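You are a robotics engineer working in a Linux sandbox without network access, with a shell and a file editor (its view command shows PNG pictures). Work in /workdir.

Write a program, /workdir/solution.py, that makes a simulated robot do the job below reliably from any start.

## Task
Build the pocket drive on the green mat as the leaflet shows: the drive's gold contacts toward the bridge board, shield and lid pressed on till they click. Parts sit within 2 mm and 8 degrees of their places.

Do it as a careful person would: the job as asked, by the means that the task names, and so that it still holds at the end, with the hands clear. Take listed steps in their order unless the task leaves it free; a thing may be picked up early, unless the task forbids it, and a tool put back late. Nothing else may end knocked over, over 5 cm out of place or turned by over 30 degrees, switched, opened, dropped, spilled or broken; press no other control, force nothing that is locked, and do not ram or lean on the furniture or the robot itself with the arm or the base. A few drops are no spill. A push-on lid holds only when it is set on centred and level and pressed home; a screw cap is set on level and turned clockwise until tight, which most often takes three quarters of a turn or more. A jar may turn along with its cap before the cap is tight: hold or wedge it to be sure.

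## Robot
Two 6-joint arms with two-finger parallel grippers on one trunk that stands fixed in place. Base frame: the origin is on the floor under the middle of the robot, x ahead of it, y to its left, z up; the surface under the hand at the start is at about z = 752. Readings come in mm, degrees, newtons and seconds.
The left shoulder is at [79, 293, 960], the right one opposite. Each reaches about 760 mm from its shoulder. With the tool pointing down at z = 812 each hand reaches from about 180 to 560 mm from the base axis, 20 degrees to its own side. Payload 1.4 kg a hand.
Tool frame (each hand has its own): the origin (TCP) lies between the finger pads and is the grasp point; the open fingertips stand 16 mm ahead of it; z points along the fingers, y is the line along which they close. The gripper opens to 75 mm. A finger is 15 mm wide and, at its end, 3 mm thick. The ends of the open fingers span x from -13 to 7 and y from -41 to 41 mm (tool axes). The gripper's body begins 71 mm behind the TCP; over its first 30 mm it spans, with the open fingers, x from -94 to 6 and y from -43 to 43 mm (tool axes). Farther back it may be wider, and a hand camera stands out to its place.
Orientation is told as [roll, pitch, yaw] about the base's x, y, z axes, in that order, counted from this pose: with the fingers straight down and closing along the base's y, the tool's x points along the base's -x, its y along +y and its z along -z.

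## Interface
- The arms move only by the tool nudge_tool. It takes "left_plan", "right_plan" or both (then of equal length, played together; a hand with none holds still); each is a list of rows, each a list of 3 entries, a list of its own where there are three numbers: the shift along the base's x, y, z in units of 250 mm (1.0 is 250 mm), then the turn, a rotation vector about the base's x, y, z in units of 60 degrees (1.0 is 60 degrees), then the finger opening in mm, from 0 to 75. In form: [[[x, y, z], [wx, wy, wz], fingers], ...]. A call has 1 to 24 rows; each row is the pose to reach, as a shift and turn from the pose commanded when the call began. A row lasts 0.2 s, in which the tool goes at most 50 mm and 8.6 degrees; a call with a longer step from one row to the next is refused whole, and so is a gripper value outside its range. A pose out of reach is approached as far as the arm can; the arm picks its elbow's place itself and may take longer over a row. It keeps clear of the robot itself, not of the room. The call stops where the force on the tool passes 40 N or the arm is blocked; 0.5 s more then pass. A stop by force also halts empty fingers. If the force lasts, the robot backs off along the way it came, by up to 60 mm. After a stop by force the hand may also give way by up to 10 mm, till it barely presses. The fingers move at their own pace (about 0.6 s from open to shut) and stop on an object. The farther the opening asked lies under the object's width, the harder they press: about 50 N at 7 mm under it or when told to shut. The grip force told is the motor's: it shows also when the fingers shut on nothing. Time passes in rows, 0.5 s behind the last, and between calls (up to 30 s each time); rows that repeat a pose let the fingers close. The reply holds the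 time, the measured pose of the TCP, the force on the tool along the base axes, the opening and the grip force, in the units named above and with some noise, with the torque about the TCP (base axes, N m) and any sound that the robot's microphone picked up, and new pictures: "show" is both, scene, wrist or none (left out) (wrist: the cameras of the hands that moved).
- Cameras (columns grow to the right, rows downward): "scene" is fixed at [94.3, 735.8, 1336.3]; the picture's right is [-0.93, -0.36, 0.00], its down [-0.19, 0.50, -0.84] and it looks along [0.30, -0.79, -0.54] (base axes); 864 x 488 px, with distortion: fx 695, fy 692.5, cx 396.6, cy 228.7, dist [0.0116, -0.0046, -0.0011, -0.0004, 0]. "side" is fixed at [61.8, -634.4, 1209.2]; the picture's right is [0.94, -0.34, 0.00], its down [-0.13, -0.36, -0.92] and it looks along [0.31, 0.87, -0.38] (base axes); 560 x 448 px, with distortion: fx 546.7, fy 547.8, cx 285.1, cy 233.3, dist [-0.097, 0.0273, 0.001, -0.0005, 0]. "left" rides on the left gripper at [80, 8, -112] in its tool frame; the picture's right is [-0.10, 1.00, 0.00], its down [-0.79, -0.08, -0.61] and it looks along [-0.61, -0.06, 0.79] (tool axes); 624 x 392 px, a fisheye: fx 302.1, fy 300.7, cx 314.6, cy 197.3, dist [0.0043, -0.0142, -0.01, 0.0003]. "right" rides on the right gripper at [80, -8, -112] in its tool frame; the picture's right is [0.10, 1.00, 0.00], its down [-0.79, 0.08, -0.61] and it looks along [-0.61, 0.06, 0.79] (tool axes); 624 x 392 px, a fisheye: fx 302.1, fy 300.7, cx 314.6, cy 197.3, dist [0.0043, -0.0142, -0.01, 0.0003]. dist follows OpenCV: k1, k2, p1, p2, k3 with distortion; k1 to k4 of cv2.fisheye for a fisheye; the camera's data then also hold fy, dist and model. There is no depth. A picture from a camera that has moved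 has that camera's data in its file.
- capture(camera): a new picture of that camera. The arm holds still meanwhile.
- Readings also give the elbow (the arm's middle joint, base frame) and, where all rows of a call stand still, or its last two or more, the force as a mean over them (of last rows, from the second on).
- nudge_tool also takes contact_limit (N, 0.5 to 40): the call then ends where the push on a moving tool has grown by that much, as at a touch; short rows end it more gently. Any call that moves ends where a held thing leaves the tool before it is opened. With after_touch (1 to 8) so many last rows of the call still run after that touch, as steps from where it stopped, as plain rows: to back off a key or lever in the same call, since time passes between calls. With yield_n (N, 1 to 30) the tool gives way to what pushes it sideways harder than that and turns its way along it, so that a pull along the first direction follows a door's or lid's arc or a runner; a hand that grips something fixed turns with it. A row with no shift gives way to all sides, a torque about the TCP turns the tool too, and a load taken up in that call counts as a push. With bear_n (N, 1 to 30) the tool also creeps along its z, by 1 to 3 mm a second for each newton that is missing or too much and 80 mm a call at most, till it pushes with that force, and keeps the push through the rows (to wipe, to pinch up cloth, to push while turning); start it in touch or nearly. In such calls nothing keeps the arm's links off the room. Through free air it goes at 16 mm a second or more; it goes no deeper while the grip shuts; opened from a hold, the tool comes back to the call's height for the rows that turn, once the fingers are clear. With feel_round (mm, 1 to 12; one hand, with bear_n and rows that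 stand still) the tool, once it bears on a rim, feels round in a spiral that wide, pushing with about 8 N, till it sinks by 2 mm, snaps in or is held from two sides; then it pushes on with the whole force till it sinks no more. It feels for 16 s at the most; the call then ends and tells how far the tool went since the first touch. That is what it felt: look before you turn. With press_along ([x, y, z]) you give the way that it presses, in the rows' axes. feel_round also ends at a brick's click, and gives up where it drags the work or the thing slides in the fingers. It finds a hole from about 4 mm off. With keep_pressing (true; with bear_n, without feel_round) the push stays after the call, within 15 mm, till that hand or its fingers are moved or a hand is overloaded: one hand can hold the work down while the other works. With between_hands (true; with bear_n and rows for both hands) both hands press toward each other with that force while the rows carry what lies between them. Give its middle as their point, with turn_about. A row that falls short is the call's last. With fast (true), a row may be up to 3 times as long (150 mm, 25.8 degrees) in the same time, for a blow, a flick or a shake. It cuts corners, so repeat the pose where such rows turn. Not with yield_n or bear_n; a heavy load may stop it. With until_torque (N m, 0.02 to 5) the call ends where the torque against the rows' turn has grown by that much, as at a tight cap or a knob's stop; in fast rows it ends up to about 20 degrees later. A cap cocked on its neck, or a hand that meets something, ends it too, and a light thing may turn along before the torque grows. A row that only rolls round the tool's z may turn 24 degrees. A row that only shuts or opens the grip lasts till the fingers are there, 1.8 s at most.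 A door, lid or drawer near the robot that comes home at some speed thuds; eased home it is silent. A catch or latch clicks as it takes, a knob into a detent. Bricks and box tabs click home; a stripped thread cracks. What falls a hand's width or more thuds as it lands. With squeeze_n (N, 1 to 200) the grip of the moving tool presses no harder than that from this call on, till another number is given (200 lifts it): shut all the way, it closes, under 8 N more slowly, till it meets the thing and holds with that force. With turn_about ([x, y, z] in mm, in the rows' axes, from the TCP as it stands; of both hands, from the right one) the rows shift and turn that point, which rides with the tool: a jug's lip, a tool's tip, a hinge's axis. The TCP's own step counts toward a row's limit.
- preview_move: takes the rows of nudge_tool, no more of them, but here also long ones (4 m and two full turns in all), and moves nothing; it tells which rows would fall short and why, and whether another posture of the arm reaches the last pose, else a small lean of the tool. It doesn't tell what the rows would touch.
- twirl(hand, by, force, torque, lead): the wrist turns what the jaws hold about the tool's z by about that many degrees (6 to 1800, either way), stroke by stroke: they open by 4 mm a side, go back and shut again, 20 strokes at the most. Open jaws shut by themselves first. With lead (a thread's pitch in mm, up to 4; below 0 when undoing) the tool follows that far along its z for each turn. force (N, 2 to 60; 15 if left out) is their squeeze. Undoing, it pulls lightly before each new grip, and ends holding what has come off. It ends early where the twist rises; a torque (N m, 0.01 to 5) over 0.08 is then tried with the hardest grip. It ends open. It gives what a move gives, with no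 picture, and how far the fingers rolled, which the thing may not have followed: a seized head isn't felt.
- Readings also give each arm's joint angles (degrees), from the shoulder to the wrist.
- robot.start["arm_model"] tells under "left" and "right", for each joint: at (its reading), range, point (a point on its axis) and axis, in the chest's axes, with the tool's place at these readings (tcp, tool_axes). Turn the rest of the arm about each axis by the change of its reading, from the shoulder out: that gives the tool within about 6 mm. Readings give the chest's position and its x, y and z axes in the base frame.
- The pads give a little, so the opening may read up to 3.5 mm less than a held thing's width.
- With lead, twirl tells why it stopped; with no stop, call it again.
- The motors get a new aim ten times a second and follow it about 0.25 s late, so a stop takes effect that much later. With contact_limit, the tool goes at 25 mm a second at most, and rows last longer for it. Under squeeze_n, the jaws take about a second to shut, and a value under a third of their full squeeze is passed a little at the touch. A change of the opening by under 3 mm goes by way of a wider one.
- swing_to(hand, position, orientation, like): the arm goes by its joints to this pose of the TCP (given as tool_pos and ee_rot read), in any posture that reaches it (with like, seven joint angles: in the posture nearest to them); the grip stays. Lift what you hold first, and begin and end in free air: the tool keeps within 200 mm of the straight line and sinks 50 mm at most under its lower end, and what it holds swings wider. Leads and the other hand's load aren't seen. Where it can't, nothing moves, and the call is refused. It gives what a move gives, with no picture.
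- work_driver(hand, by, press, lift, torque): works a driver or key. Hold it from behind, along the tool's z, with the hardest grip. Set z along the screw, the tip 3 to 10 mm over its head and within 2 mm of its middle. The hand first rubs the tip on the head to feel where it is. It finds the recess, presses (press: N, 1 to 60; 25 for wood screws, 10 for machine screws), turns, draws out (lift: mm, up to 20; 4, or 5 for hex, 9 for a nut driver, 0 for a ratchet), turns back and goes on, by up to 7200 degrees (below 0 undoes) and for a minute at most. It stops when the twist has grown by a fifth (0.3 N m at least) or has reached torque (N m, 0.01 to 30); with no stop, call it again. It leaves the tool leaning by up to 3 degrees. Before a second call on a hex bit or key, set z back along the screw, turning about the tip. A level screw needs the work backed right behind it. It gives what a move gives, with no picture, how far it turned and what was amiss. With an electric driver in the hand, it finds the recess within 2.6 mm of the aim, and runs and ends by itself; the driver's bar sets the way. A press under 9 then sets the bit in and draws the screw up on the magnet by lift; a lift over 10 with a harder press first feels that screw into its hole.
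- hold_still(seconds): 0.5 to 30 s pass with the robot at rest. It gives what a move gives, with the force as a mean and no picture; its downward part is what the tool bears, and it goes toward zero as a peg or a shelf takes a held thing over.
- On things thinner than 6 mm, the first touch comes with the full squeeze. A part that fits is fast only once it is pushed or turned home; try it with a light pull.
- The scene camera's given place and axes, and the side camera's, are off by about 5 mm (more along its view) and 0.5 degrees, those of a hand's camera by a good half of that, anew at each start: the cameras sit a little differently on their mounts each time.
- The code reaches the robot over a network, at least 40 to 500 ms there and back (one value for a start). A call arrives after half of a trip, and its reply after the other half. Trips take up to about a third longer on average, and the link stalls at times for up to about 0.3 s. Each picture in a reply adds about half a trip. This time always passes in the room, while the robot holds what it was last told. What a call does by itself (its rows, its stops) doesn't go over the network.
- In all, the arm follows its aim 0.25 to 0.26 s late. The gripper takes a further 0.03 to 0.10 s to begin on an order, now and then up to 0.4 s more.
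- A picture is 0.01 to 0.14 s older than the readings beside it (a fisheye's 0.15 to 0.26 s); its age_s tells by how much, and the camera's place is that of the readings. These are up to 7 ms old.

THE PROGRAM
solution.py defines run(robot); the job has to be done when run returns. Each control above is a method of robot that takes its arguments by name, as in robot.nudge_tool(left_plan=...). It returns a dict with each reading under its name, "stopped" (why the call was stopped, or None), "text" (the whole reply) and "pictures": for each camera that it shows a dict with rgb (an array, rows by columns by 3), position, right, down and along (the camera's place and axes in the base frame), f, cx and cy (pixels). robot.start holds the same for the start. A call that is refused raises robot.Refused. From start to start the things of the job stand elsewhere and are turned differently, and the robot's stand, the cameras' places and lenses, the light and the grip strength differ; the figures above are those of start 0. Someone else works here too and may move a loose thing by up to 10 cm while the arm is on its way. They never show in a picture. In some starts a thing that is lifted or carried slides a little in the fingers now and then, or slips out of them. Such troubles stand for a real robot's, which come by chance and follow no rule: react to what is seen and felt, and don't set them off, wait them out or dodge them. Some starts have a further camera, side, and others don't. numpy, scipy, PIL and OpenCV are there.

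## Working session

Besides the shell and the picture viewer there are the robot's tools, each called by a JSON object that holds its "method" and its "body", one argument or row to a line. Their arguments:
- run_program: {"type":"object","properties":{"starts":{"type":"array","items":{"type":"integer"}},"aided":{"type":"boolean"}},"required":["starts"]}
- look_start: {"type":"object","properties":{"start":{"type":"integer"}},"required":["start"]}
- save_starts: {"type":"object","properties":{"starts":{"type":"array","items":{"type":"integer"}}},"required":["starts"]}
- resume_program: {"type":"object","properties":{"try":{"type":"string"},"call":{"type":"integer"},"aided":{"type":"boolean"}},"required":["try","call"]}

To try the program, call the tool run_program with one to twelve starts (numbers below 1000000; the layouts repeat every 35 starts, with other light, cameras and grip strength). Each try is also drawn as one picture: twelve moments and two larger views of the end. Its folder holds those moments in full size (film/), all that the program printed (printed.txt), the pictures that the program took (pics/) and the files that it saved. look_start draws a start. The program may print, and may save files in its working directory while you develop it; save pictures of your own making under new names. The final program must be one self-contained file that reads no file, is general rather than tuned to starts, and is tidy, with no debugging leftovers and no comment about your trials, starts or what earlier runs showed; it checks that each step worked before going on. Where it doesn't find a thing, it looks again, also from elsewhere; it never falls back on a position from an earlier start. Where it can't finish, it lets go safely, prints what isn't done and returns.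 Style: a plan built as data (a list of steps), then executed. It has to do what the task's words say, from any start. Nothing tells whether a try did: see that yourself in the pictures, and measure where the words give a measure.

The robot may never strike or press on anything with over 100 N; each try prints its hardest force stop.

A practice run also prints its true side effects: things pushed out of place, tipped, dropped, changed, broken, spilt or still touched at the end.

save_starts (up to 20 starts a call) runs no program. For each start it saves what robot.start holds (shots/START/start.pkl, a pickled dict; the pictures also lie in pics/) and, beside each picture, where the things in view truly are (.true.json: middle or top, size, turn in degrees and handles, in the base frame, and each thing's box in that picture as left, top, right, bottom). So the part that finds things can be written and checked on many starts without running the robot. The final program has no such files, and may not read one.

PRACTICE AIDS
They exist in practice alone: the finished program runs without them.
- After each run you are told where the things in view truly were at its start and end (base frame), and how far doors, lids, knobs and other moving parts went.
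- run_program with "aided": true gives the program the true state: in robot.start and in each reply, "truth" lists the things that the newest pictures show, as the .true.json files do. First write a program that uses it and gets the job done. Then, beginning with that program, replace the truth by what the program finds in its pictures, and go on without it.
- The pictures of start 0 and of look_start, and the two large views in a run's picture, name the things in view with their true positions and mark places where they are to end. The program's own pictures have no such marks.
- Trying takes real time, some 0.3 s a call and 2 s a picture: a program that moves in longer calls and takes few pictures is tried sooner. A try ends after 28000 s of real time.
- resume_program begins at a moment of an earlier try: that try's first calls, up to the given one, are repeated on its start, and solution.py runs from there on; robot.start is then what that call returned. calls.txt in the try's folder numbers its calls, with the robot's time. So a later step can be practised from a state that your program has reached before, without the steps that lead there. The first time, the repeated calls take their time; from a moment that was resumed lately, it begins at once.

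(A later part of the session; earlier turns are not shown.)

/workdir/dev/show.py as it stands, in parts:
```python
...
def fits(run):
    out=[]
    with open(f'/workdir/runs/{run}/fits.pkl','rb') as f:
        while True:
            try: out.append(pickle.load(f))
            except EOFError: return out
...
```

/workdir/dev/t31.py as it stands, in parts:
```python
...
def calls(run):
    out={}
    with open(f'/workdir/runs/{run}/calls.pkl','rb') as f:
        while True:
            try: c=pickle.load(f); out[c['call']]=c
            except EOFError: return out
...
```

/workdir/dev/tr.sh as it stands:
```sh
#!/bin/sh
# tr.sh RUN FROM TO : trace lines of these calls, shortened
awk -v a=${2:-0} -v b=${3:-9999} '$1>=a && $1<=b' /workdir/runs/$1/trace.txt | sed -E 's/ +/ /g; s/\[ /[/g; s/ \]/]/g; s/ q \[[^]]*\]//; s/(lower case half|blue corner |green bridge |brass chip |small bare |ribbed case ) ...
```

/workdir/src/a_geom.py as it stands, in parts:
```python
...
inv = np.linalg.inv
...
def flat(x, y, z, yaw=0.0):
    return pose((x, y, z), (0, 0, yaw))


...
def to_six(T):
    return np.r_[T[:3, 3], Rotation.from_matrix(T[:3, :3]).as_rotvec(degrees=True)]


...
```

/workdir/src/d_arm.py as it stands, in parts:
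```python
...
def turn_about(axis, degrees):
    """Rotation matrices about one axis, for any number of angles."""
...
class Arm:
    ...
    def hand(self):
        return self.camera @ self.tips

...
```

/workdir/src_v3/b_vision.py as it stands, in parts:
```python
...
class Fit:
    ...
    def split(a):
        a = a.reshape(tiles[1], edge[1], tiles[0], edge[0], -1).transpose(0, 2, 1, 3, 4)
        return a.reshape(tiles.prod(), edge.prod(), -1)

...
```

```bash
cd /workdir && W=230 dev/tr.sh 022_start25 170 215 | cut -c1-250
```

```text
170 . r 530.20 [416.6 4.7 760.2 -61.2] miss [0.8 0.3 4.] F [0.7 -1.2 8.4] w 1.30 30.60 PIC 
170 update case [-0.34 -0.19 -0.91 0.24 0.1 0.] 2.31 0.30 0.79
170 truth half 433,32 y-60 t0 z0 | bumper in -45.7,-23.2 y179 t0 z2 | bumper in 23.7,-22.9 y-91 t0 z4 | bumper in -45.7,22.9 y90 t0 z2 | bumper in 24.7,22.7 y1 t0 z2 | board in 43.4,-0.8 y0 t0 z4
170 landed bumper [-0.69 -0.07 1.7 -0.16 0.27 -0.2] pressing 3.51
171 . r 533.60 [416.1 4.5 761. -61.2] miss [0.7 0.4 4.8] F [-2.1 -2.3 8.2] w 1.30 30.60 PIC 
171 update case [0.32 -0.16 -0.79 0.16 0.1 -0.18] 1.77 0.30 0.79
171 truth half 432,32 y-60 t0 z0 | bumper in -45.2,-22.4 y179 t0 z2 | bumper in 23.7,-22.9 y-91 t0 z5 | bumper in -45.2,23.8 y90 t0 z2 | bumper in 25.2,23.6 y1 t0 z2 | board in 43.9,0.1 y0 t0 z4
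171 landed bumper [-0.07 -0.73 2.09 -0.27 -0.1 0.01] pressing 4.31
172 . r 536.80 [416.6 3.9 759.6 -61.1] miss [1.1 0.1 3.4] F [-1.2 -0.8 6.] w 1.30 30.80 PIC 
172 update case [0.13 0.1 0.06 0.44 0. -0.26] 2.10 0.30 0.79
172 truth half 432,32 y-60 t0 z0 | bumper in -45.2,-22.4 y179 t0 z2 | bumper in 23.7,-22.9 y-91 t0 z2 | bumper in -45.2,23.8 y90 t0 z2 | bumper in 24.7,22.7 y0 t0 z2 | board in 43.9,0.1 y-1 t0 z4
172 landed bumper [-0.02 0.28 -0.04 -0.26 -0.1 0.26] pressing 2.90
173 . r 539.40 [416.3 4. 759.4 -61.] miss [1.1 0.2 0.1] F [-3.8 -2. -0.4] w 13.30 0.00 
174 . r 540.50 [415.7 3.7 773.5 -61.] miss [0.6 -0.2 -3.7] F [0.6 0.2 -1.2] w 8.50 0.00 
174 ===== check the bumpers
175 . r 543.50 [455.2 7.5 796.2 -60.] miss [1.3 -0.2 1.1] F [0.3 -0.3 1.6] w 75.10 0.00 PIC 
175 update case [0.89 -0.21 0.44 0.37 0.24 -0.04] 2.55 0.34 0.81
175 view bumper (0 0 1) [-0.32 -0.46 0.16 -3.19 -0.09 0.62] 0.44 False
175 checked bumper [0. 0. 0. 0. 0. 0.] 0.00 False
175 view bumper (0 0 1) [0.65 0.33 -0.15 1.2 -4.1 0.66] 0.54 True
175 checked bumper [0.52 0.29 0.08 1.07 -3.71 0.65] 0.62 False
175 view bumper (0 0 1) [-0.54 -0.42 -0.33 0.72 1.96 -0.45] 0.32 False
175 checked bumper [0. 0. 0. 0. 0. 0.] 0.00 False
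175 view bumper (0 0 1) [0.16 1.1 -1.45 2.64 0.57 1.44] 0.58 True
175 checked bumper [-0.03 0.56 -0.15 2.41 0.48 1.35] 0.18 False
176 . r 550.40 [414.3 44.7 800.3 113.5] miss [0.6 -0.7 -2.3] F [4.4 4.7 -1.2] w 75.10 0.10 
177 . r 552.30 [412.9 54.9 795.8 120.1] miss [1.9 0.1 1.] F [-0.1 -0.5 0.5] w 75.10 0.10 PIC 
177 update case [-0.2 0.24 0.09 0.56 0.09 0.02] 2.44 0.31 0.75
177 view bumper (0 0 1) [-0.04 0.59 -0.8 1.46 -0.89 -0.11] 0.54 True
177 checked bumper [-0.11 0.21 -0.11 1.34 -0.89 -0.12] 0.14 False
177 view bumper (0 0 1) [-0.31 -0.03 0.01 -0.26 2.85 0.79] 0.51 True
177 checked bumper [-0.16 0.07 0.02 -0.13 1.71 0.65] 0.22 True
177 view bumper (0 0 1) [0.72 0.01 -0.75 0.74 -1.46 0.21] 0.61 True
177 checked bumper [0.31 -0.09 -0.04 0.72 -1.2 0.22] 0.17 False
177 view bumper (0 0 1) [0.04 -0.51 -0.49 -4.03 1.11 0.54] 0.53 True
177 checked bumper [-0.11 -0.24 0.24 -2.68 1.01 0.9] 0.66 True
178 . r 557.40 [448.2 47.6 799.2 30.3] miss [0.1 -0.7 -1.1] F [3.3 2.1 0.4] w 75.10 0.00 PIC 
178 update case [-0.39 0.19 0.69 0.02 0.32 0.08] 1.35 0.32 1.00
178 view bumper (0 0 1) [1.27 0.5 -1.23 0.83 -2.74 -0.78] 0.54 True
178 checked bumper [-0.08 -0.08 0.5 0.98 -1.32 -0.41] 0.76 True
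178 view bumper (0 0 1) [0.42 2.31 -2.07 2.54 1.3 2.57] 0.49 True
178 checked bumper [-0.17 0.12 0.67 0.29 1.39 1.15] 0.86 True
178 view bumper (0 0 1) [0.45 -0.79 -0.7 -2.55 -0.56 -0.73] 0.53 True
178 checked bumper [0.21 -0.45 0.1 -1.95 -0.61 -0.55] 0.39 True
178 view bumper (0 0 1) [-0.88 0.08 -1.02 -1.89 3.46 0.42] 0.50 True
178 checked bumper [-0.34 -0.24 0.3 -2.6 2.6 0.7] 0.89 True
178 truth bumper in -45.2,-22.4 y179 t0 z2 | bumper in 24.6,-23.4 y-90 t0 z2 | bumper in -45.2,23.8 y90 t0 z2 | bumper in 24.7,22.7 y0 t0 z2 | board in 43.9,0.1 y-1 t0 z4 | drive 581,189 y-103 t0 z14 | shield in 43.4,7.2 y-91 t0 z
178 ===== drive between the bumpers, contacts toward the board
178 move left drive [14. 0. 2.8 0. 0. 0.] [427.83 40.51 757.1 0.01 0.02 -60.69] 1.35 True
179 . r 561.30 [449.3 48.5 809.2 30.3] miss [1. 0.1 -2.6] F [-1. -2. -0.4] w 75.10 0.00 
180 . r 564.90 [300.1 -381.6 947.8 2.1] miss [3.8 -0.7 -1.8] F [2.3 -1.1 0.8] w 75.10 0.20 
181 . l 569.70 [577.5 173.8 788.1 -102.5] miss [-0.9 -0.9 -1.2] F [4.6 -1.3 0.5] w 74.70 0.00 PIC 
181 update drive [-4.25 3.98 8.71 0.34 0.46 0.16] 72.64 0.23 1.00
181 update drive [-4.25 3.98 8.71 0.34 0.46 0.16] 11.26 0.23 1.00
181 pick drive [583.36 188.84 765.71 0.02 -0.08 -102.84] moved 1.38 0.01 doubt 0.44
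181 truth drive 581,189 y-103 t0 z14
182 . l 571.70 [576. 170.1 782.5 -102.8] miss [1.4 -1.8 2.1] F [-3.5 1.1 -0.5] w 65.90 0.00 
183 . l 574.00 [580.1 174.9 769. -102.8] miss [-0.3 -0.6 -0.2] F [-3.5 0.7 0.7] w 65.90 0.10 
184 . l 577.50 [582.8 175.2 770.6 -102.8] miss [2.3 -0.3 1.6] F [-5. 1.2 0.9] w 0.00 16.90 
184 gripped [-0.55 2.46 2.08 0.45 -0.02 0.02] 0.00 53.70
184 TROUBLE the fingers did not close on the drive as they should
185 . l 579.70 [582. 175.1 772.5 -102.8] miss [1.6 -0.4 1.2] F [0.3 -0.5 -0.1] w 5.80 0.10 
186 . l 580.80 [582.9 174.5 792.1 -102.8] miss [2. -0.8 1.5] F [-3.6 1.2 0.6] w 5.80 0.00 
186 ===== find the parts
186 found case True False [433.21 30.93 751.99 0.02 0.01 -60.7]
186 found lid True False [535.32 -136.86 751.98 -0. 0. -174.12]
186 found drive False True [583.36 188.84 765.71 -0.04 -0.05 -102.84]
186 ===== stand up parts that fell or sit askew
187 . l 583.00 [566.1 168.9 823.3 -105.] miss [-0.2 0. -2.4] F [5.3 -2.3 0.1] w 74.70 0.20 PIC 
187 search drive (0 0 1) [585.27 183.19 755.94] (0.23 1.00 True)
187 search drive (0 0 1) [456. 278. 752.] (0.65 1.00 False)
187 search drive (0 0 1) [426. 278. 752.] (0.85 0.99 True)
187 view drive (0 0 1) [0. -0. -0.04 0.04 -0.07 0.02] 0.23 True
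188 . l 592.30 [567.6 183.5 817.7 -15.2] miss [-0.6 -0.1 -1.] F [3.2 -1.8 -0.4] w 74.70 0.00 PIC 
188 view drive (0 0 1) [3.82 -0.48 -9.66 0.67 -2.4 -0.3] 0.24 True
189 . l 597.80 [587.8 218.5 829.6 105.] miss [-0.8 1.2 -1.4] F [2.4 0.1 -0.4] w 74.70 0.10 PIC 
189 view drive (0 0 1) [3. 1.38 -8.19 -0.52 -2.73 -0.02] 0.25 True
189 examined (((0 0 1) [0.23 0.24 0.25])) [583.07 188.44 767.31 -0.25 -0.35 -102.68]
189 truth drive 581,189 y-103 t0 z14
189 ===== bring the case within reach
189 ===== bridge board onto its pins
189 ===== check the bridge board
190 . l 603.40 [463.1 20.5 794.6 0.2] miss [-0.4 1.5 -1.3] F [4.6 -2.5 0.4] w 74.70 0.10 PIC 
190 update case [2.04 0.45 1.3 0.88 0.6 0.32] 17.35 0.30 0.92
190 view bridge board (0 0 1) [0.67 -0.22 -0.64 0.26 -1.17 0.11] 0.40 True
190 checked bridge board [0.45 -0.35 -0.1 0.25 -1.13 0.1] 0.20 False
191 . l 609.00 [423.1 0.3 797.4 -90.] miss [0.8 0.1 1.6] F [1.3 0.1 0.3] w 74.70 0.00 PIC 
191 update case [-1.82 -0.39 0.18 -0.19 1.04 -0.22] 8.41 0.34 0.87
191 view bridge board (0 0 1) [1.11 -0.44 -1.34 -2.15 -3.08 -0.75] 0.46 True
191 checked bridge board [0.75 -0.28 -0.73 -0.88 -1.84 -0.32] -0.05 True
191 truth bumper in -45.2,-22.4 y179 t0 z2 | bumper in 24.6,-23.4 y-90 t0 z2 | bumper in -45.2,23.8 y90 t0 z2 | bumper in 24.7,22.7 y0 t0 z2 | board in 43.9,0.1 y-1 t0 z4 | drive 581,189 y-103 t0 z14 | shield in 43.4,7.2 y-91 t0 z
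191 ===== shield over the chip
191 ===== press the shield till it clicks
191 ===== bumper 1 into its pocket
191 ===== bumper 2 into its pocket
191 ===== bumper 3 into its pocket
191 ===== bumper 4 into its pocket
191 ===== check the bumpers
192 . l 612.50 [422.4 0.1 796. -90.3] miss [0.5 -0. 1.7] F [0.2 -0.3 1.1] w 74.70 0.20 PIC 
192 update case [-0.46 -0.32 0.29 -0.12 0.97 -0.05] 7.20 0.35 0.87
192 view bumper (0 0 1) None None False
192 checked bumper [0. 0. 0. 0. 0. 0.] 0.00 False
192 view bumper (0 0 1) [0.26 0.06 0.44 0.01 -3.75 1.21] 0.44 True
192 checked bumper [0.28 0.04 0.1 -0.12 -3.12 1.16] 0.47 False
192 view bumper (0 0 1) [-0.46 0.08 -0.25 1.21 2.12 0.23] 0.44 True
192 checked bumper [-0.45 0.02 -0.06 1.21 2.03 0.22] 0.30 False
192 view bumper (0 0 1) [0.6 0.42 -0.81 0.94 -0.14 -1.11] 0.53 True
192 checked bumper [0.39 0.12 -0.06 0.9 -0.1 -1.09] 0.05 False
193 . l 618.30 [461.6 20. 791.4 -0.1] miss [-1.2 1.2 -2.5] F [-1.9 1.3 -0.3] w 74.70 0.00 PIC 
193 update case [1.12 1.15 0.75 0.79 0.77 0.32] 16.52 0.30 0.94
193 view bumper (0 0 1) [0.89 0.02 -1.28 0.78 -1.72 0.28] 0.43 True
193 checked bumper [0.47 -0.1 -0.2 0.79 -1.61 0.28] 0.08 False
193 view bumper (0 0 1) [0.49 0.88 -0.75 2.03 -0.44 1.81] 0.46 True
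193 checked bumper [0.03 0.15 0.56 0.35 -1.14 1.35] 0.73 True
193 view bumper (0 0 1) [-0.05 -0.95 0.28 -5.06 0.18 -1.96] 0.52 True
193 checked bumper [-0.3 -0.63 0.42 -2.91 1.14 -0.63] 0.88 True
193 view bumper (0 0 1) [-0.41 0.01 0.34 1.19 4.66 1.08] 0.48 True
193 checked bumper [-0.18 0.01 0.31 1.07 3.18 0.42] 0.79 True
194 . l 623.30 [454. 56.4 797.4 75.1] miss [1.5 1. 2.] F [0.2 0.1 0.5] w 74.70 0.00 PIC 
194 update case [-1.7 -0.96 -0.56 1.12 0.46 -0.11] 16.09 0.33 0.86
194 view bumper (0 0 1) [0.49 0.33 -1.26 -0.34 -0.12 0.41] 0.54 True
194 checked bumper [0.28 -0.14 -0.07 0.58 -0.95 0.3] 0.11 True
194 view bumper (0 0 1) [-0.19 0.23 0.03 -0.09 2.26 1.17] 0.44 True
194 checked bumper [-0.12 0.16 0.17 -0.1 1.21 1.24] 0.32 True
194 view bumper (0 0 1) [0.35 -0.55 -0.2 -1.84 -0.91 -1.61] 0.38 True
194 checked bumper [-0.23 -0.58 0.58 -2.24 0.65 -1.02] 0.91 True
194 view bumper (0 0 1) [-0.38 -0.59 2.93 -5.46 3.16 1.] 0.37 True
194 checked bumper [-0.26 -0.39 -0.07 -3.74 3.6 0.95] 0.76 True
194 truth bumper in -45.2,-22.4 y179 t0 z2 | bumper in 24.6,-23.4 y-90 t0 z2 | bumper in -45.2,23.8 y90 t0 z2 | bumper in 24.7,22.7 y0 t0 z2 | board in 43.9,0.1 y-1 t0 z4 | drive 581,189 y-103 t0 z14 | shield in 43.4,7.2 y-91 t0 z
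194 ===== drive between the bumpers, contacts toward the board
194 move left drive [0. 0. 2.8 0. 0. 180.] [348. -26. 752. 0. 0. 120.] 7.77 False
195 . l 629.70 [579.7 188.8 789. 77.7] miss [-2.9 1.2 -1.4] F [-3.2 1.2 -0.8] w 74.70 0.00 PIC 
195 update drive [-1.01 16.78 11.55 2.48 -0.35 -0.05] 125.07 0.33 0.90
195 update drive [-1.01 16.78 11.55 2.48 -0.35 -0.05] 25.50 0.33 0.90
195 pick drive [589.68 187.72 766.06 -0. -0.01 -102.73] moved 6.67 0.05 doubt 0.51
195 truth drive 581,189 y-103 t0 z14
196 . l 631.50 [571.7 190.4 777.9 77.5] miss [-0.6 1. -1.3] F [5.1 -0.4 -0.4] w 65.90 0.00 
197 . l 633.30 [600.8 188. 773.1 77.8] miss [9.9 1.4 4.6] F [-26.2 4.7 10.6] w 65.90 0.40 stopped in row 6 (left hand): the force on the tool passed its limit at 40 N (the readings are from after the stop); the commanded pose is n
197 TROUBLE the left arm stopped: stopped in row 6 (left hand): the force on the tool passed its limit at 40 N (the readings are from after the stop); the commanded pose is now the measured one
198 . l 634.20 [582.9 189.9 753.9 77.8] miss [-17.5 1.9 -22.2] F [2.5 -0.3 -1.] w 65.90 0.10 stopped in row 1 (left hand): the force on the tool passed its limit at 40 N (the readings are from after the stop); the commanded pose i
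199 . l 635.40 [582.1 189.7 755.1 77.9] miss [-0.9 -0.2 -37.] F [-5.7 0.9 -3.1] w 72.00 0.00 stopped in row 2 (left hand): the force on the tool passed its limit at 40 N (the readings are from after the stop); the commanded pose i
199 ===== find the parts
199 found case True False [432.44 30.35 751.99 0.02 0.01 -60.13]
199 found lid True False [535.04 -136.38 751.98 -0. 0. -173.94]
199 found drive False True [589.68 187.72 766.06 -0. -0. -102.73]
199 ===== stand up parts that fell or sit askew
200 . l 636.70 [580.6 189.4 755.4 77.9] miss [37.7 -6.4 -69.6] F [2. 0.6 -1.7] w 72.00 0.10 stopped in row 2 (left hand): the force on the tool passed its limit at 40 N (the readings are from after the stop); the commanded pose is
200 TROUBLE the left arm stopped: stopped in row 2 (left hand): the force on the tool passed its limit at 40 N (the readings are from after the stop); the commanded pose is now the measured one
201 . l 638.00 [587.7 188.8 762.4 77.9] miss [7. -0.5 -28.7] F [-5.5 1. -2.5] w 74.80 0.10 stopped in row 2 (left hand): the force on the tool passed its limit at 40 N (the readings are from after the stop); the commanded pose is 
201 ===== find the parts
201 found case True False [432.44 30.35 751.99 0.02 0.01 -60.13]
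201 found lid True False [535.04 -136.38 751.98 -0. 0. -173.94]
201 found drive False True [589.68 187.72 766.06 -0. -0. -102.73]
201 ===== stand up parts that fell or sit askew
202 . l 639.30 [590.4 187.8 766.1 77.9] miss [46.1 -7.5 -57.7] F [3.7 -0.9 -0.7] w 74.80 0.00 stopped in row 3 (left hand): the force on the tool passed its limit at 40 N (the readings are from after the stop); the commanded pose 
202 TROUBLE the left arm stopped: stopped in row 3 (left hand): the force on the tool passed its limit at 40 N (the readings are from after the stop); the commanded pose is now the measured one
203 . l 641.00 [582.7 188. 760.6 78.] miss [-7.6 0.1 -32.4] F [-1.3 -0.1 -1.7] w 74.80 0.10 stopped in row 2 (left hand): the force on the tool passed its limit at 40 N (the readings are from after the stop); the commanded pose is
203 ===== find the parts
203 found case True False [432.44 30.35 751.99 0.02 0.01 -60.13]
203 found lid True False [535.04 -136.38 751.98 -0. 0. -173.94]
203 found drive False True [589.68 187.72 766.06 -0. -0. -102.73]
203 ===== stand up parts that fell or sit askew
204 . l 646.80 [552.4 199.3 830.3 -77.4] miss [3.7 -1. 3.4] F [4.7 -0.6 -1.3] w 74.80 0.00 stops so far: 7, the hardest at 40 N
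205 . l 649.70 [568. 172.1 830.3 -120.] miss [0.3 -0.2 3.8] F [4.5 -1.2 -0.5] w 74.80 0.10 PIC stops so far: 7, the hardest at 40 N
205 search drive (0 0 1) [579.83 184.91 755.94] (0.20 1.00 True)
205 search drive (0 0 1) [309. 283. 752.] (0.64 1.00 True)
205 search drive (0 0 1) [339. 283. 752.] (0.72 1.00 True)
205 view drive (0 0 1) [-0. 0.02 0.03 -0.02 0.02 -0.02] 0.20 True
206 . l 657.70 [566. 180.2 811.1 -15.6] miss [0.8 -0.4 5.5] F [1.1 -0.6 -0.1] w 74.80 0.00 PIC stops so far: 7, the hardest at 40 N
206 view drive (0 0 1) [-0.86 -1.91 -1.06 0.91 -0.79 0.13] 0.25 True
207 . l 663.50 [584.5 226.6 817.5 105.] miss [2.2 1.1 7.1] F [1.8 0.5 0.9] w 74.80 0.20 PIC stops so far: 7, the hardest at 40 N
207 view drive (0 0 1) [0.58 -3.36 -2.85 -0.14 -1.47 0.25] 0.23 True
207 examined (((0 0 1) [0.2 0.25 0.23])) [579.31 188.49 764.82 -0.81 -0.2 -101.72]
207 truth drive 579,189 y-102 t0 z14
207 ===== bring the case within reach
207 ===== bridge board onto its pins
207 ===== check the bridge board
208 . l 668.00 [462.8 41.9 796.7 45.] miss [2.7 -0.9 8.5] F [-0.3 -0.3 0.1] w 74.80 0.10 PIC stops so far: 7, the hardest at 40 N
208 update case [-1.49 -0.18 -0.14 0.62 0.4 -0.06] 7.37 0.25 1.00
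208 view bridge board (0 0 1) [0.43 -0.65 0.49 -1.05 -0.47 -0.32] 0.43 True
208 checked bridge board [0.5 -0.53 0.08 -1.02 -0.44 -0.31] 0.57 False
209 . l 673.80 [435.7 0. 791.7 -59.8] miss [0.4 1. 3.8] F [4.6 -3.9 -0.8] w 74.80 0.10 PIC stops so far: 7, the hardest at 40 N
209 update case [1.9 1.14 1.6 -0.12 0.27 -0.21] 9.86 0.34 0.85
209 view bridge board (0 0 1) [0.3 -0.08 -0.26 1.68 0.21 1.17] 0.51 True
209 checked bridge board [0.59 -0.29 -0.67 -0.42 -0.15 -0.09] -0.47 True
209 truth bumper in -45.2,-22.4 y179 t0 z2 | bumper in 24.6,-23.4 y-90 t0 z2 | bumper in -45.2,23.8 y90 t0 z2 | bumper in 24.7,22.7 y0 t0 z2 | board in 43.9,0.1 y-1 t0 z4 | drive 579,189 y-102 t0 z14 | shield in 43.4,7.2 y-91 t0 z
209 ===== shield over the chip
209 ===== press the shield till it clicks
209 ===== bumper 1 into its pocket
209 ===== bumper 2 into its pocket
209 ===== bumper 3 into its pocket
209 ===== bumper 4 into its pocket
209 ===== check the bumpers
210 . l 677.20 [436.3 -1.1 792.6 -60.1] miss [-0. 0.5 3.2] F [4.8 -2.9 -0.3] w 74.80 0.00 PIC stops so far: 7, the hardest at 40 N
210 update case [-0.39 0.05 0.52 -0.18 0.56 -0.08] 3.42 0.33 0.80
210 view bumper (0 0 1) [-0.1 -0.43 0.07 -2.53 -1.46 1.01] 0.49 False
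210 checked bumper [0. 0. 0. 0. 0. 0.] 0.00 False
210 view bumper (0 0 1) [0.36 0.29 -0.8 -0.25 0.09 1.84] 0.58 True
210 checked bumper [0.08 0.21 -0.12 -0.2 -0.02 1.81] -0.10 False
210 view bumper (0 0 1) [-0.49 -0.45 -0.15 0.87 1.56 -0.84] 0.33 False
210 checked bumper [0. 0. 0. 0. 0. 0.] 0.00 False
210 view bumper (0 0 1) [0.32 0.75 -0.42 3.15 -1.05 0.36] 0.54 True
210 checked bumper [0.25 0.54 0.05 2.86 -0.98 0.35] 0.48 False
211 . l 682.50 [465.2 35.1 796.9 29.9] miss [1.7 0.3 7.1] F [-0.7 0.3 -0.5] w 74.80 0.00 PIC stops so far: 7, the hardest at 40 N
211 update case [-1.25 -0.42 0.25 0.24 0.42 0.26] 4.43 0.29 1.00
211 view bumper (0 0 1) [1.16 0.34 -2.14 -0.46 -1.29 -1.45] 0.47 True
211 checked bumper [0.46 -0.14 -0.37 -0.36 -1.32 -1.42] -0.18 False
211 view bumper (0 0 1) [0.33 1.27 -1.4 2.63 1. 2.19] 0.41 True
211 checked bumper [-0.01 0.42 -0.01 0.8 1.1 2.12] 0.21 True
211 view bumper (0 0 1) [0.13 -0.59 0.36 -1.71 -1.26 -0.58] 0.46 True
211 checked bumper [0.17 -0.6 0.17 -1.69 -1.22 -0.57] 0.50 False
211 view bumper (0 0 1) [-0.44 -0.37 1.06 -0.41 6.26 -0.04] 0.37 True
211 checked bumper [-0.18 0.03 0.46 0.98 3.23 -0.01] 0.94 True
212 . l 689.10 [406.3 34.7 802.4 -143.2] miss [1.1 1.3 4.8] F [2.8 -2.1 -0.2] w 74.80 0.10 stops so far: 7, the hardest at 40 N
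213 . l 691.00 [401.8 25.2 797.2 -150.1] miss [1.7 0.3 7.8] F [-0.4 -1.1 1.6] w 74.80 0.10 PIC stops so far: 7, the hardest at 40 N
213 update case [-0.83 0.84 -0.29 -0.24 0.2 -0.13] 1.91 0.30 1.00
213 view bumper (0 0 1) [-0.46 0.12 -0.5 1.64 2.08 0.42] 0.53 True
213 checked bumper [-0.18 -0.29 0.49 0.45 0.86 -0.41] 0.64 True
213 view bumper (0 0 1) [0.17 -0.51 -0.2 -5.3 -0.89 1.17] 0.40 True
213 checked bumper [-0.03 0. 0.28 -1.92 0.5 1.75] 0.56 True
213 view bumper (0 0 1) [0.38 0.1 -0.37 2.29 -1.32 0.75] 0.54 True
213 checked bumper [0.22 -0.55 0.08 -1.12 -1.21 -0.24] 0.34 True
213 view bumper (0 0 1) [0.39 -0.01 -0.12 1.4 -0.23 1.04] 0.62 True
213 checked bumper [-0.18 -0.03 0.43 0.83 3.09 0.16] 0.87 True
213 truth bumper in -45.2,-22.4 y179 t0 z2 | bumper in 24.6,-23.4 y-90 t0 z2 | bumper in -45.2,23.8 y90 t0 z2 | bumper in 24.7,22.7 y0 t0 z2 | board in 43.9,0.1 y-1 t0 z4 | drive 579,189 y-102 t0 z14 | shield in 43.4,7.2 y-91 t0 z
213 ===== drive between the bumpers, contacts toward the board
213 move left drive [14. 0. 2.8 0. 0. 0.] [427.06 40.15 757.09 0.02 0.02 -60.31] 13.07 True
214 . l 697.50 [578.1 179.3 794.6 -101.6] miss [3.2 4.6 10.5] F [-4.2 1.4 1.5] w 74.80 0.00 PIC stops so far: 7, the hardest at 40 N
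214 not measured drive (0.40 0.92 False)
214 TROUBLE the drive is not where it was
215 . l 699.10 [579.4 175.2 791.1 -101.5] miss [4.7 -0.3 7.4] F [-4.5 1.3 -0.2] w 74.80 0.10 stops so far: 7, the hardest at 40 N
215 ===== find the parts
215 found case True False [432.51 30.59 751.99 0.02 0.01 -60.31]
215 found lid True False [535.07 -136.43 751.98 -0. 0. -173.93]
215 found drive False True [579.3 188.55 766. 0. 0. -101.72]
215 ===== stand up parts that fell or sit askew
```

```bash
cd /workdir/dev && cat > t66.py <<'EOF'
from t31 import *
import sys
run=sys.argv[1]; side=sys.argv[2]
C=calls(run)
names={'drive':'drive','case':'lower case half','lid':'lid'}
for f in fits(run):
    k=f['tag'].split()[-1]
    if f['arm']==side and f['T'] is not None and f['tag'].split()[0] in('measure','hunt') and k in names and f['misfit']<0.45 and f['call'] in C:
        c=C[f['call']]; tr=[t for t in c['reply'].get('truth',[]) if names[k] in t['name'] and 'donor' not in t['name']]
        est=f['camera']@f['T']
        tr=[t for t in tr if math.dist(t['centre'][:2],est[:2,3])<30]
        if not tr: continue
        t=tr[0]; z=766 if est[2,3]>759 else 752
        P=flat(t['centre'][0],t['centre'][1],z,t['yaw'])
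        cam=P@inv(f['T']); hand=cam@f['tips']
        q=np.delete(c['reply'][side+'_joint angles'],2)
        d=hand[:3,3]-c['read'][:3,3]; r=to_six(hand@inv(c['read']))[3:]
        sw=turn_about(2,-(1 if side=='left' else -1)*q[0])
        print(f['call'],k,f['held'],q.round().astype(int),'true-read',(d@sw).round(1),(r@sw).round(1),' true-est',((hand[:3,3]-(f['camera']@f['tips'])[:3,3])@sw).round(1), 'F',c['reply'][side+'_force'])
EOF
python t66.py 022_start25 left | head -60
```

```text
11 drive None [12 54 51 63 89 -3] true-read [-3.8  5.9 -3.8] [-0.2  5.9 -1.9]  true-est [ 1.4 10.3 -5.8] F [3.8, -0.8, -0.5]
12 drive None [ 19  53  49  73  90 -99] true-read [-2.1  5.8 -7.5] [-0.2  6.1 -2. ]  true-est [-1.7 -7.2 -0.6] F [4.6, -1.0, 0.4]
14 case None [ 31  62  45  67  90 107] true-read [-8.5 10.7 -9.6] [-0.   5.3 -1.1]  true-est [-3.5 -1.6 -1. ] F [4.6, -3.1, -0.3]
16 case None [ 46  62  44  68  90 -88] true-read [-9.2 14.6 -9.3] [-0.1  5.  -1.3]  true-est [-0.2 -0.4  0.2] F [2.2, -2.8, 1.0]
17 drive None [14 49 65 60 90  0] true-read [-3.2  6.3  0.9] [-0.3  5.3 -1.6]  true-est [-1.7 -0.1  2.8] F [0.0, 0.7, -0.2]
33 case None [13 54 63 58 90  2] true-read [-4.6  5.4 -1.5] [-0.4  3.8 -1.4]  true-est [-2.7 -1.5 -0.2] F [0.3, 0.2, 0.9]
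33 drive None [13 54 63 58 90  2] true-read [-3.8  6.1 -0.1] [-0.4  4.8 -1.8]  true-est [-1.9 -0.3  1.2] F [0.3, 0.2, 0.9]
39 case bridge board [33 49 77 49 90 65] true-read [-7.1 11.7 -4.1] [ 0.1  4.3 -1.5]  true-est [ 0.5 -1.1 -0.2] F [0.6, -1.0, 1.5]
41 case bridge board [33 51 78 46 90 65] true-read [-7.  11.4 -3.2] [ 0.1  4.3 -1.5]  true-est [-0.3 -1.6  0.6] F [0.0, 0.4, 5.6]
47 case bridge board [32 52 77 47 90 64] true-read [-6.7 11.7 -2.5] [ 0.2  4.4 -1.5]  true-est [ 0.  -0.9  0.9] F [0.1, 1.7, 7.9]
48 case bridge board [35 63 51 61 90 66] true-read [-9.1 12.2 -4.6] [ 0.1  4.3 -1.6]  true-est [-0.8 -1.2  0.8] F [0.0, -0.4, 0.7]
49 case bridge board [35 64 52 60 90 66] true-read [-9.2 12.3 -4.8] [ 0.1  4.3 -1.5]  true-est [-0.8 -1.1  0.4] F [0.3, -1.0, 0.6]
52 case None [31 62 48 66 90 48] true-read [-8.6 11.6 -4.5] [-0.4  4.4 -1.6]  true-est [-1.5 -0.5 -0.4] F [2.2, -2.1, 0.5]
53 case None [ 44  60  51  64  90 -30] true-read [-9.2 14.4 -4.8] [ 0.2  4.1 -1.5]  true-est [-0.4 -0.8 -0.1] F [-0.7, 0.8, 0.5]
55 drive None [ 6 37 96 43 90 84] true-read [-3.2  1.5 -0.6] [ 0.6  5.  -1.3]  true-est [-1.6 -1.8  1.3] F [0.1, 0.0, 0.9]
60 case chip shield [32 50 76 49 90 62] true-read [-6.7 10.9 -3.8] [ 0.1  4.3 -1.5]  true-est [-0.  -0.9 -0.1] F [-1.0, 0.4, 0.6]
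62 case chip shield [32 52 78 46 90 62] true-read [-6.6 11.6 -2.4] [ 0.1  4.2 -1.4]  true-est [-0.2 -0.1  1.2] F [1.2, 0.3, 7.7]
63 case chip shield [34 65 50 61 90 64] true-read [-8.9 12.3 -4.2] [-0.1  4.2 -1.6]  true-est [-0.6 -0.3  0.9] F [0.2, -0.6, 1.2]
64 case chip shield [34 65 50 60 90 64] true-read [-9.3 11.9 -3.7] [-0.1  3.9 -1.7]  true-est [-1.2 -0.8  1.1] F [4.0, -1.5, 5.8]
67 case None [34 64 48 63 90 65] true-read [-9.2 12.1 -4.2] [-0.6  3.6 -1.6]  true-est [-1.2 -0.2  0.4] F [2.5, -0.9, 0.1]
79 case bumper [32 48 79 49 90 64] true-read [-6.7 12.3 -4.2] [-0.   3.7 -1.2]  true-est [-0.1  0.8 -0.6] F [-2.2, 1.7, 0.5]
80 case bumper [32 49 80 46 90 64] true-read [-6.3 11.8 -3.4] [ 0.2  3.8 -1.2]  true-est [-0.2 -0.2  0.3] F [-1.9, 1.4, 5.8]
81 case bumper [27 45 87 44 90 59] true-read [-5.4 10.5 -2.9] [-0.   4.4 -1. ]  true-est [-0.8  0.1 -0.4] F [-2.2, 1.1, 0.5]
82 case bumper [27 46 87 43 90 59] true-read [-5.3 10.1 -1.9] [ 0.1  4.3 -0.9]  true-est [-0.4 -0.4  0.9] F [-1.6, 2.5, 6.8]
83 case bumper [27 46 87 43 90 59] true-read [-5.4 10.  -1.7] [ 0.1  4.4 -1. ]  true-est [-0.6 -0.3  0.7] F [-1.4, 1.6, 6.6]
92 case bumper [ 38  53  68  54  91 -21] true-read [-6.5 14.1 -3.3] [-1.2  4.8 -1.2]  true-est [ 0.5  0.4 -0.3] F [-2.1, 1.3, 1.5]
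93 case bumper [ 38  54  70  50  91 -20] true-read [-6.7 14.2 -2.6] [-1.1  4.9 -1.3]  true-est [0.3 0.2 0.3] F [1.0, -1.0, 4.2]
94 case bumper [ 37  67  45  64  91 -21] true-read [-8.8 14.4 -5.1] [-1.3  4.6 -1.2]  true-est [-0.9  0.6 -1.6] F [2.2, -1.4, 0.5]
95 case bumper [ 37  68  44  63  91 -21] true-read [-9.  14.2 -4.3] [-1.4  4.7 -1.2]  true-est [-0.4  0.4  0.2] F [2.0, -1.5, 3.8]
124 drive None [  5  30 107  39  91  66] true-read [-3.8  0.7  1.3] [ 0.1  4.8 -1.3]  true-est [-2.6 -1.7  2.4] F [0.3, -0.1, 1.5]
140 case None [ 43  17 127  30  90 -76] true-read [-6.1 13.4 -4.6] [-0.8  4.4 -1.3]  true-est [-1.9  0.4 -2.6] F [-0.2, -0.3, 0.9]
142 case None [  4  42 112  41  55  59] true-read [4.6 1.9 4.2] [-0.6  2.9 -0.5]  true-est [-1.4 -1.1  0.2] F [-0.3, 0.6, 0.8]
152 case None [ 39  30 100  45  90  -4] true-read [-6.7 12.9 -1.8] [-0.7  4.2 -0.9]  true-est [-1.1 -0.8 -0.5] F [-0.7, 0.0, 0.7]
153 case None [ 22  26 113  36  91  68] true-read [-4.5  7.2 -2. ] [-0.3  4.4 -1.1]  true-est [-1.6 -0.5 -0.1] F [-1.2, 0.5, 1.0]
155 case None [ 44  17 127  31  90 -89] true-read [-5.2 13.7 -4.6] [-0.7  4.6 -1.3]  true-est [-0.6  0.  -0.7] F [0.0, -0.6, -0.2]
156 case None [ 47  42  85  48  90 -86] true-read [-7.7 15.1 -6.3] [-0.6  4.8 -1.2]  true-est [-0.8 -0.1 -0.1] F [0.2, 0.6, 0.6]
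157 case None [40 58 56 61 91 -4] true-read [-7.7 14.4 -3.2] [ 0.   4.4 -1. ]  true-est [-0.2  0.1  0.1] F [-2.7, 3.1, 0.4]
181 drive None [ 19  69  37  70  90 -82] true-read [ -7.4   2.5 -14.3] [-1.2  5.3 -2. ]  true-est [-4.7 -4.4 -8.2] F [4.6, -1.3, 0.5]
190 case None [33 66 41 69 90 35] true-read [-10.9  13.7  -5.3] [-1.3  4.3 -1. ]  true-est [-3.8  1.7 -1.4] F [4.6, -2.5, 0.4]
191 case None [ 45  56  59  60  91 -43] true-read [-9.3 15.7 -4.9] [-0.8  3.7 -0.7]  true-est [-1.2  0.3  0.2] F [1.3, 0.1, 0.3]
192 case None [ 45  56  60  60  90 -44] true-read [-9.3 16.  -4.7] [-0.9  3.6 -0.8]  true-est [-2.   0.6  0. ] F [0.2, -0.3, 1.1]
193 case None [34 67 39 70 91 35] true-read [-11.3  13.1  -4.5] [-1.3  4.  -1.2]  true-est [-3.9  1.  -0.7] F [-1.9, 1.3, -0.3]
194 case None [ 28  44  82  50  91 104] true-read [-5.8 10.6 -6.2] [-1.2  4.8 -0.9]  true-est [-0.7  2.  -0.2] F [0.2, 0.1, 0.5]
195 drive None [ 8 69 35 72 90 87] true-read [-23.    3.1 -16. ] [ 0.4  7.  -1.6]  true-est [-18.4   0.7 -10.7] F [-3.2, 1.2, -0.8]
208 case None [28 51 69 54 89 75] true-read [-6.6 10.8 -5.6] [-0.8  4.4 -1. ]  true-est [ 0.1  1.3 -0.2] F [-0.3, -0.3, 0.1]
209 case None [ 42  69  35  73  89 -17] true-read [-12.4  15.2  -5.2] [-0.8  4.2 -0.8]  true-est [-3.2  0.7 -1.5] F [4.6, -3.9, -0.8]
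210 case None [ 42  67  38  71  90 -17] true-read [-11.7  15.3  -5.3] [-0.8  4.1 -0.8]  true-est [-1.6  0.9 -0.2] F [4.8, -2.9, -0.3]
211 case None [30 55 60 59 90 61] true-read [-7.8 11.6 -5.4] [-0.6  4.2 -1. ]  true-est [-0.5  1.4 -0.3] F [-0.7, 0.3, -0.5]
213 case None [  47   40   89   49   92 -102] true-read [-7.6 13.7 -6.3] [-0.7  4.7 -1. ]  true-est [-0.9 -0.4  0.1] F [-0.4, -1.1, 1.6]
214 drive None [ 19  71  30  74  92 -81] true-read [-24.6   4.8 -14.6] [-5.1  7.1 -1.5]  true-est [-19.8  -3.   -7.7] F [-4.2, 1.4, 1.5]
225 drive None [ 18  69  40  68  92 -84] true-read [-4.8  4.4 -6.2] [-13.2  -0.6   0. ]  true-est [-0.4 -3.   0.5] F [5.7, -2.0, 0.9]
233 drive None [ 8 69 33 72 92 86] true-read [-10.6   1.8  -3.1] [ 0.6  3.9 -0.9]  true-est [-4.5 -1.4  3.1] F [5.7, -0.7, -1.1]
242 case None [29 51 69 54 90 75] true-read [-6.9 11.  -5.6] [-1.1  4.7 -1. ]  true-est [ 0.1  1.4 -0.4] F [-2.0, 0.5, 0.9]
243 case None [ 41  68  36  73  89 -18] true-read [-12.2  15.   -4.8] [-0.8  4.  -0.9]  true-est [-2.4  0.7 -0.8] F [3.9, -3.9, -0.2]
244 case None [ 42  68  36  72  90 -17] true-read [-11.9  15.   -5.2] [-0.8  4.  -0.8]  true-est [-1.4  0.6 -0.3] F [3.0, -3.7, -0.4]
245 case None [30 55 61 58 91 61] true-read [-7.7 12.  -5.3] [-1.2  4.5 -1. ]  true-est [ 0.1  1.6 -0.1] F [0.6, 0.2, 1.3]
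247 case None [  47   40   87   50   91 -102] true-read [-7.4 14.1 -6.2] [-0.6  4.8 -0.9]  true-est [-0.3  0.3  0.3] F [0.5, 0.8, 1.2]
248 drive None [ 19  72  30  74  92 -82] true-read [-27.3   9.3 -10. ] [-6.5  6.4 -1. ]  true-est [-21.6   1.   -3.4] F [-6.6, 1.4, 4.8]
253 case None [30 55 60 58 90 61] true-read [-7.6 12.1 -5.1] [-1.1  4.4 -1. ]  true-est [-0.1  1.9 -0.3] F [-2.2, 1.1, -0.1]
254 case None [ 42  69  34  74  89 -17] true-read [-13.6  15.5  -5.4] [-0.7  4.1 -0.7]  true-est [-3.5  1.3 -1.4] F [-2.8, 2.9, -1.3]Exception ignored on flushing sys.stdout:
BrokenPipeError: [Errno 32] Broken pipe
```

```bash
cd /workdir/dev && S=2 BOX="(60,0,560,330)" python show.py 022_start25 181 195 && echo ok
```

```text
ok
```

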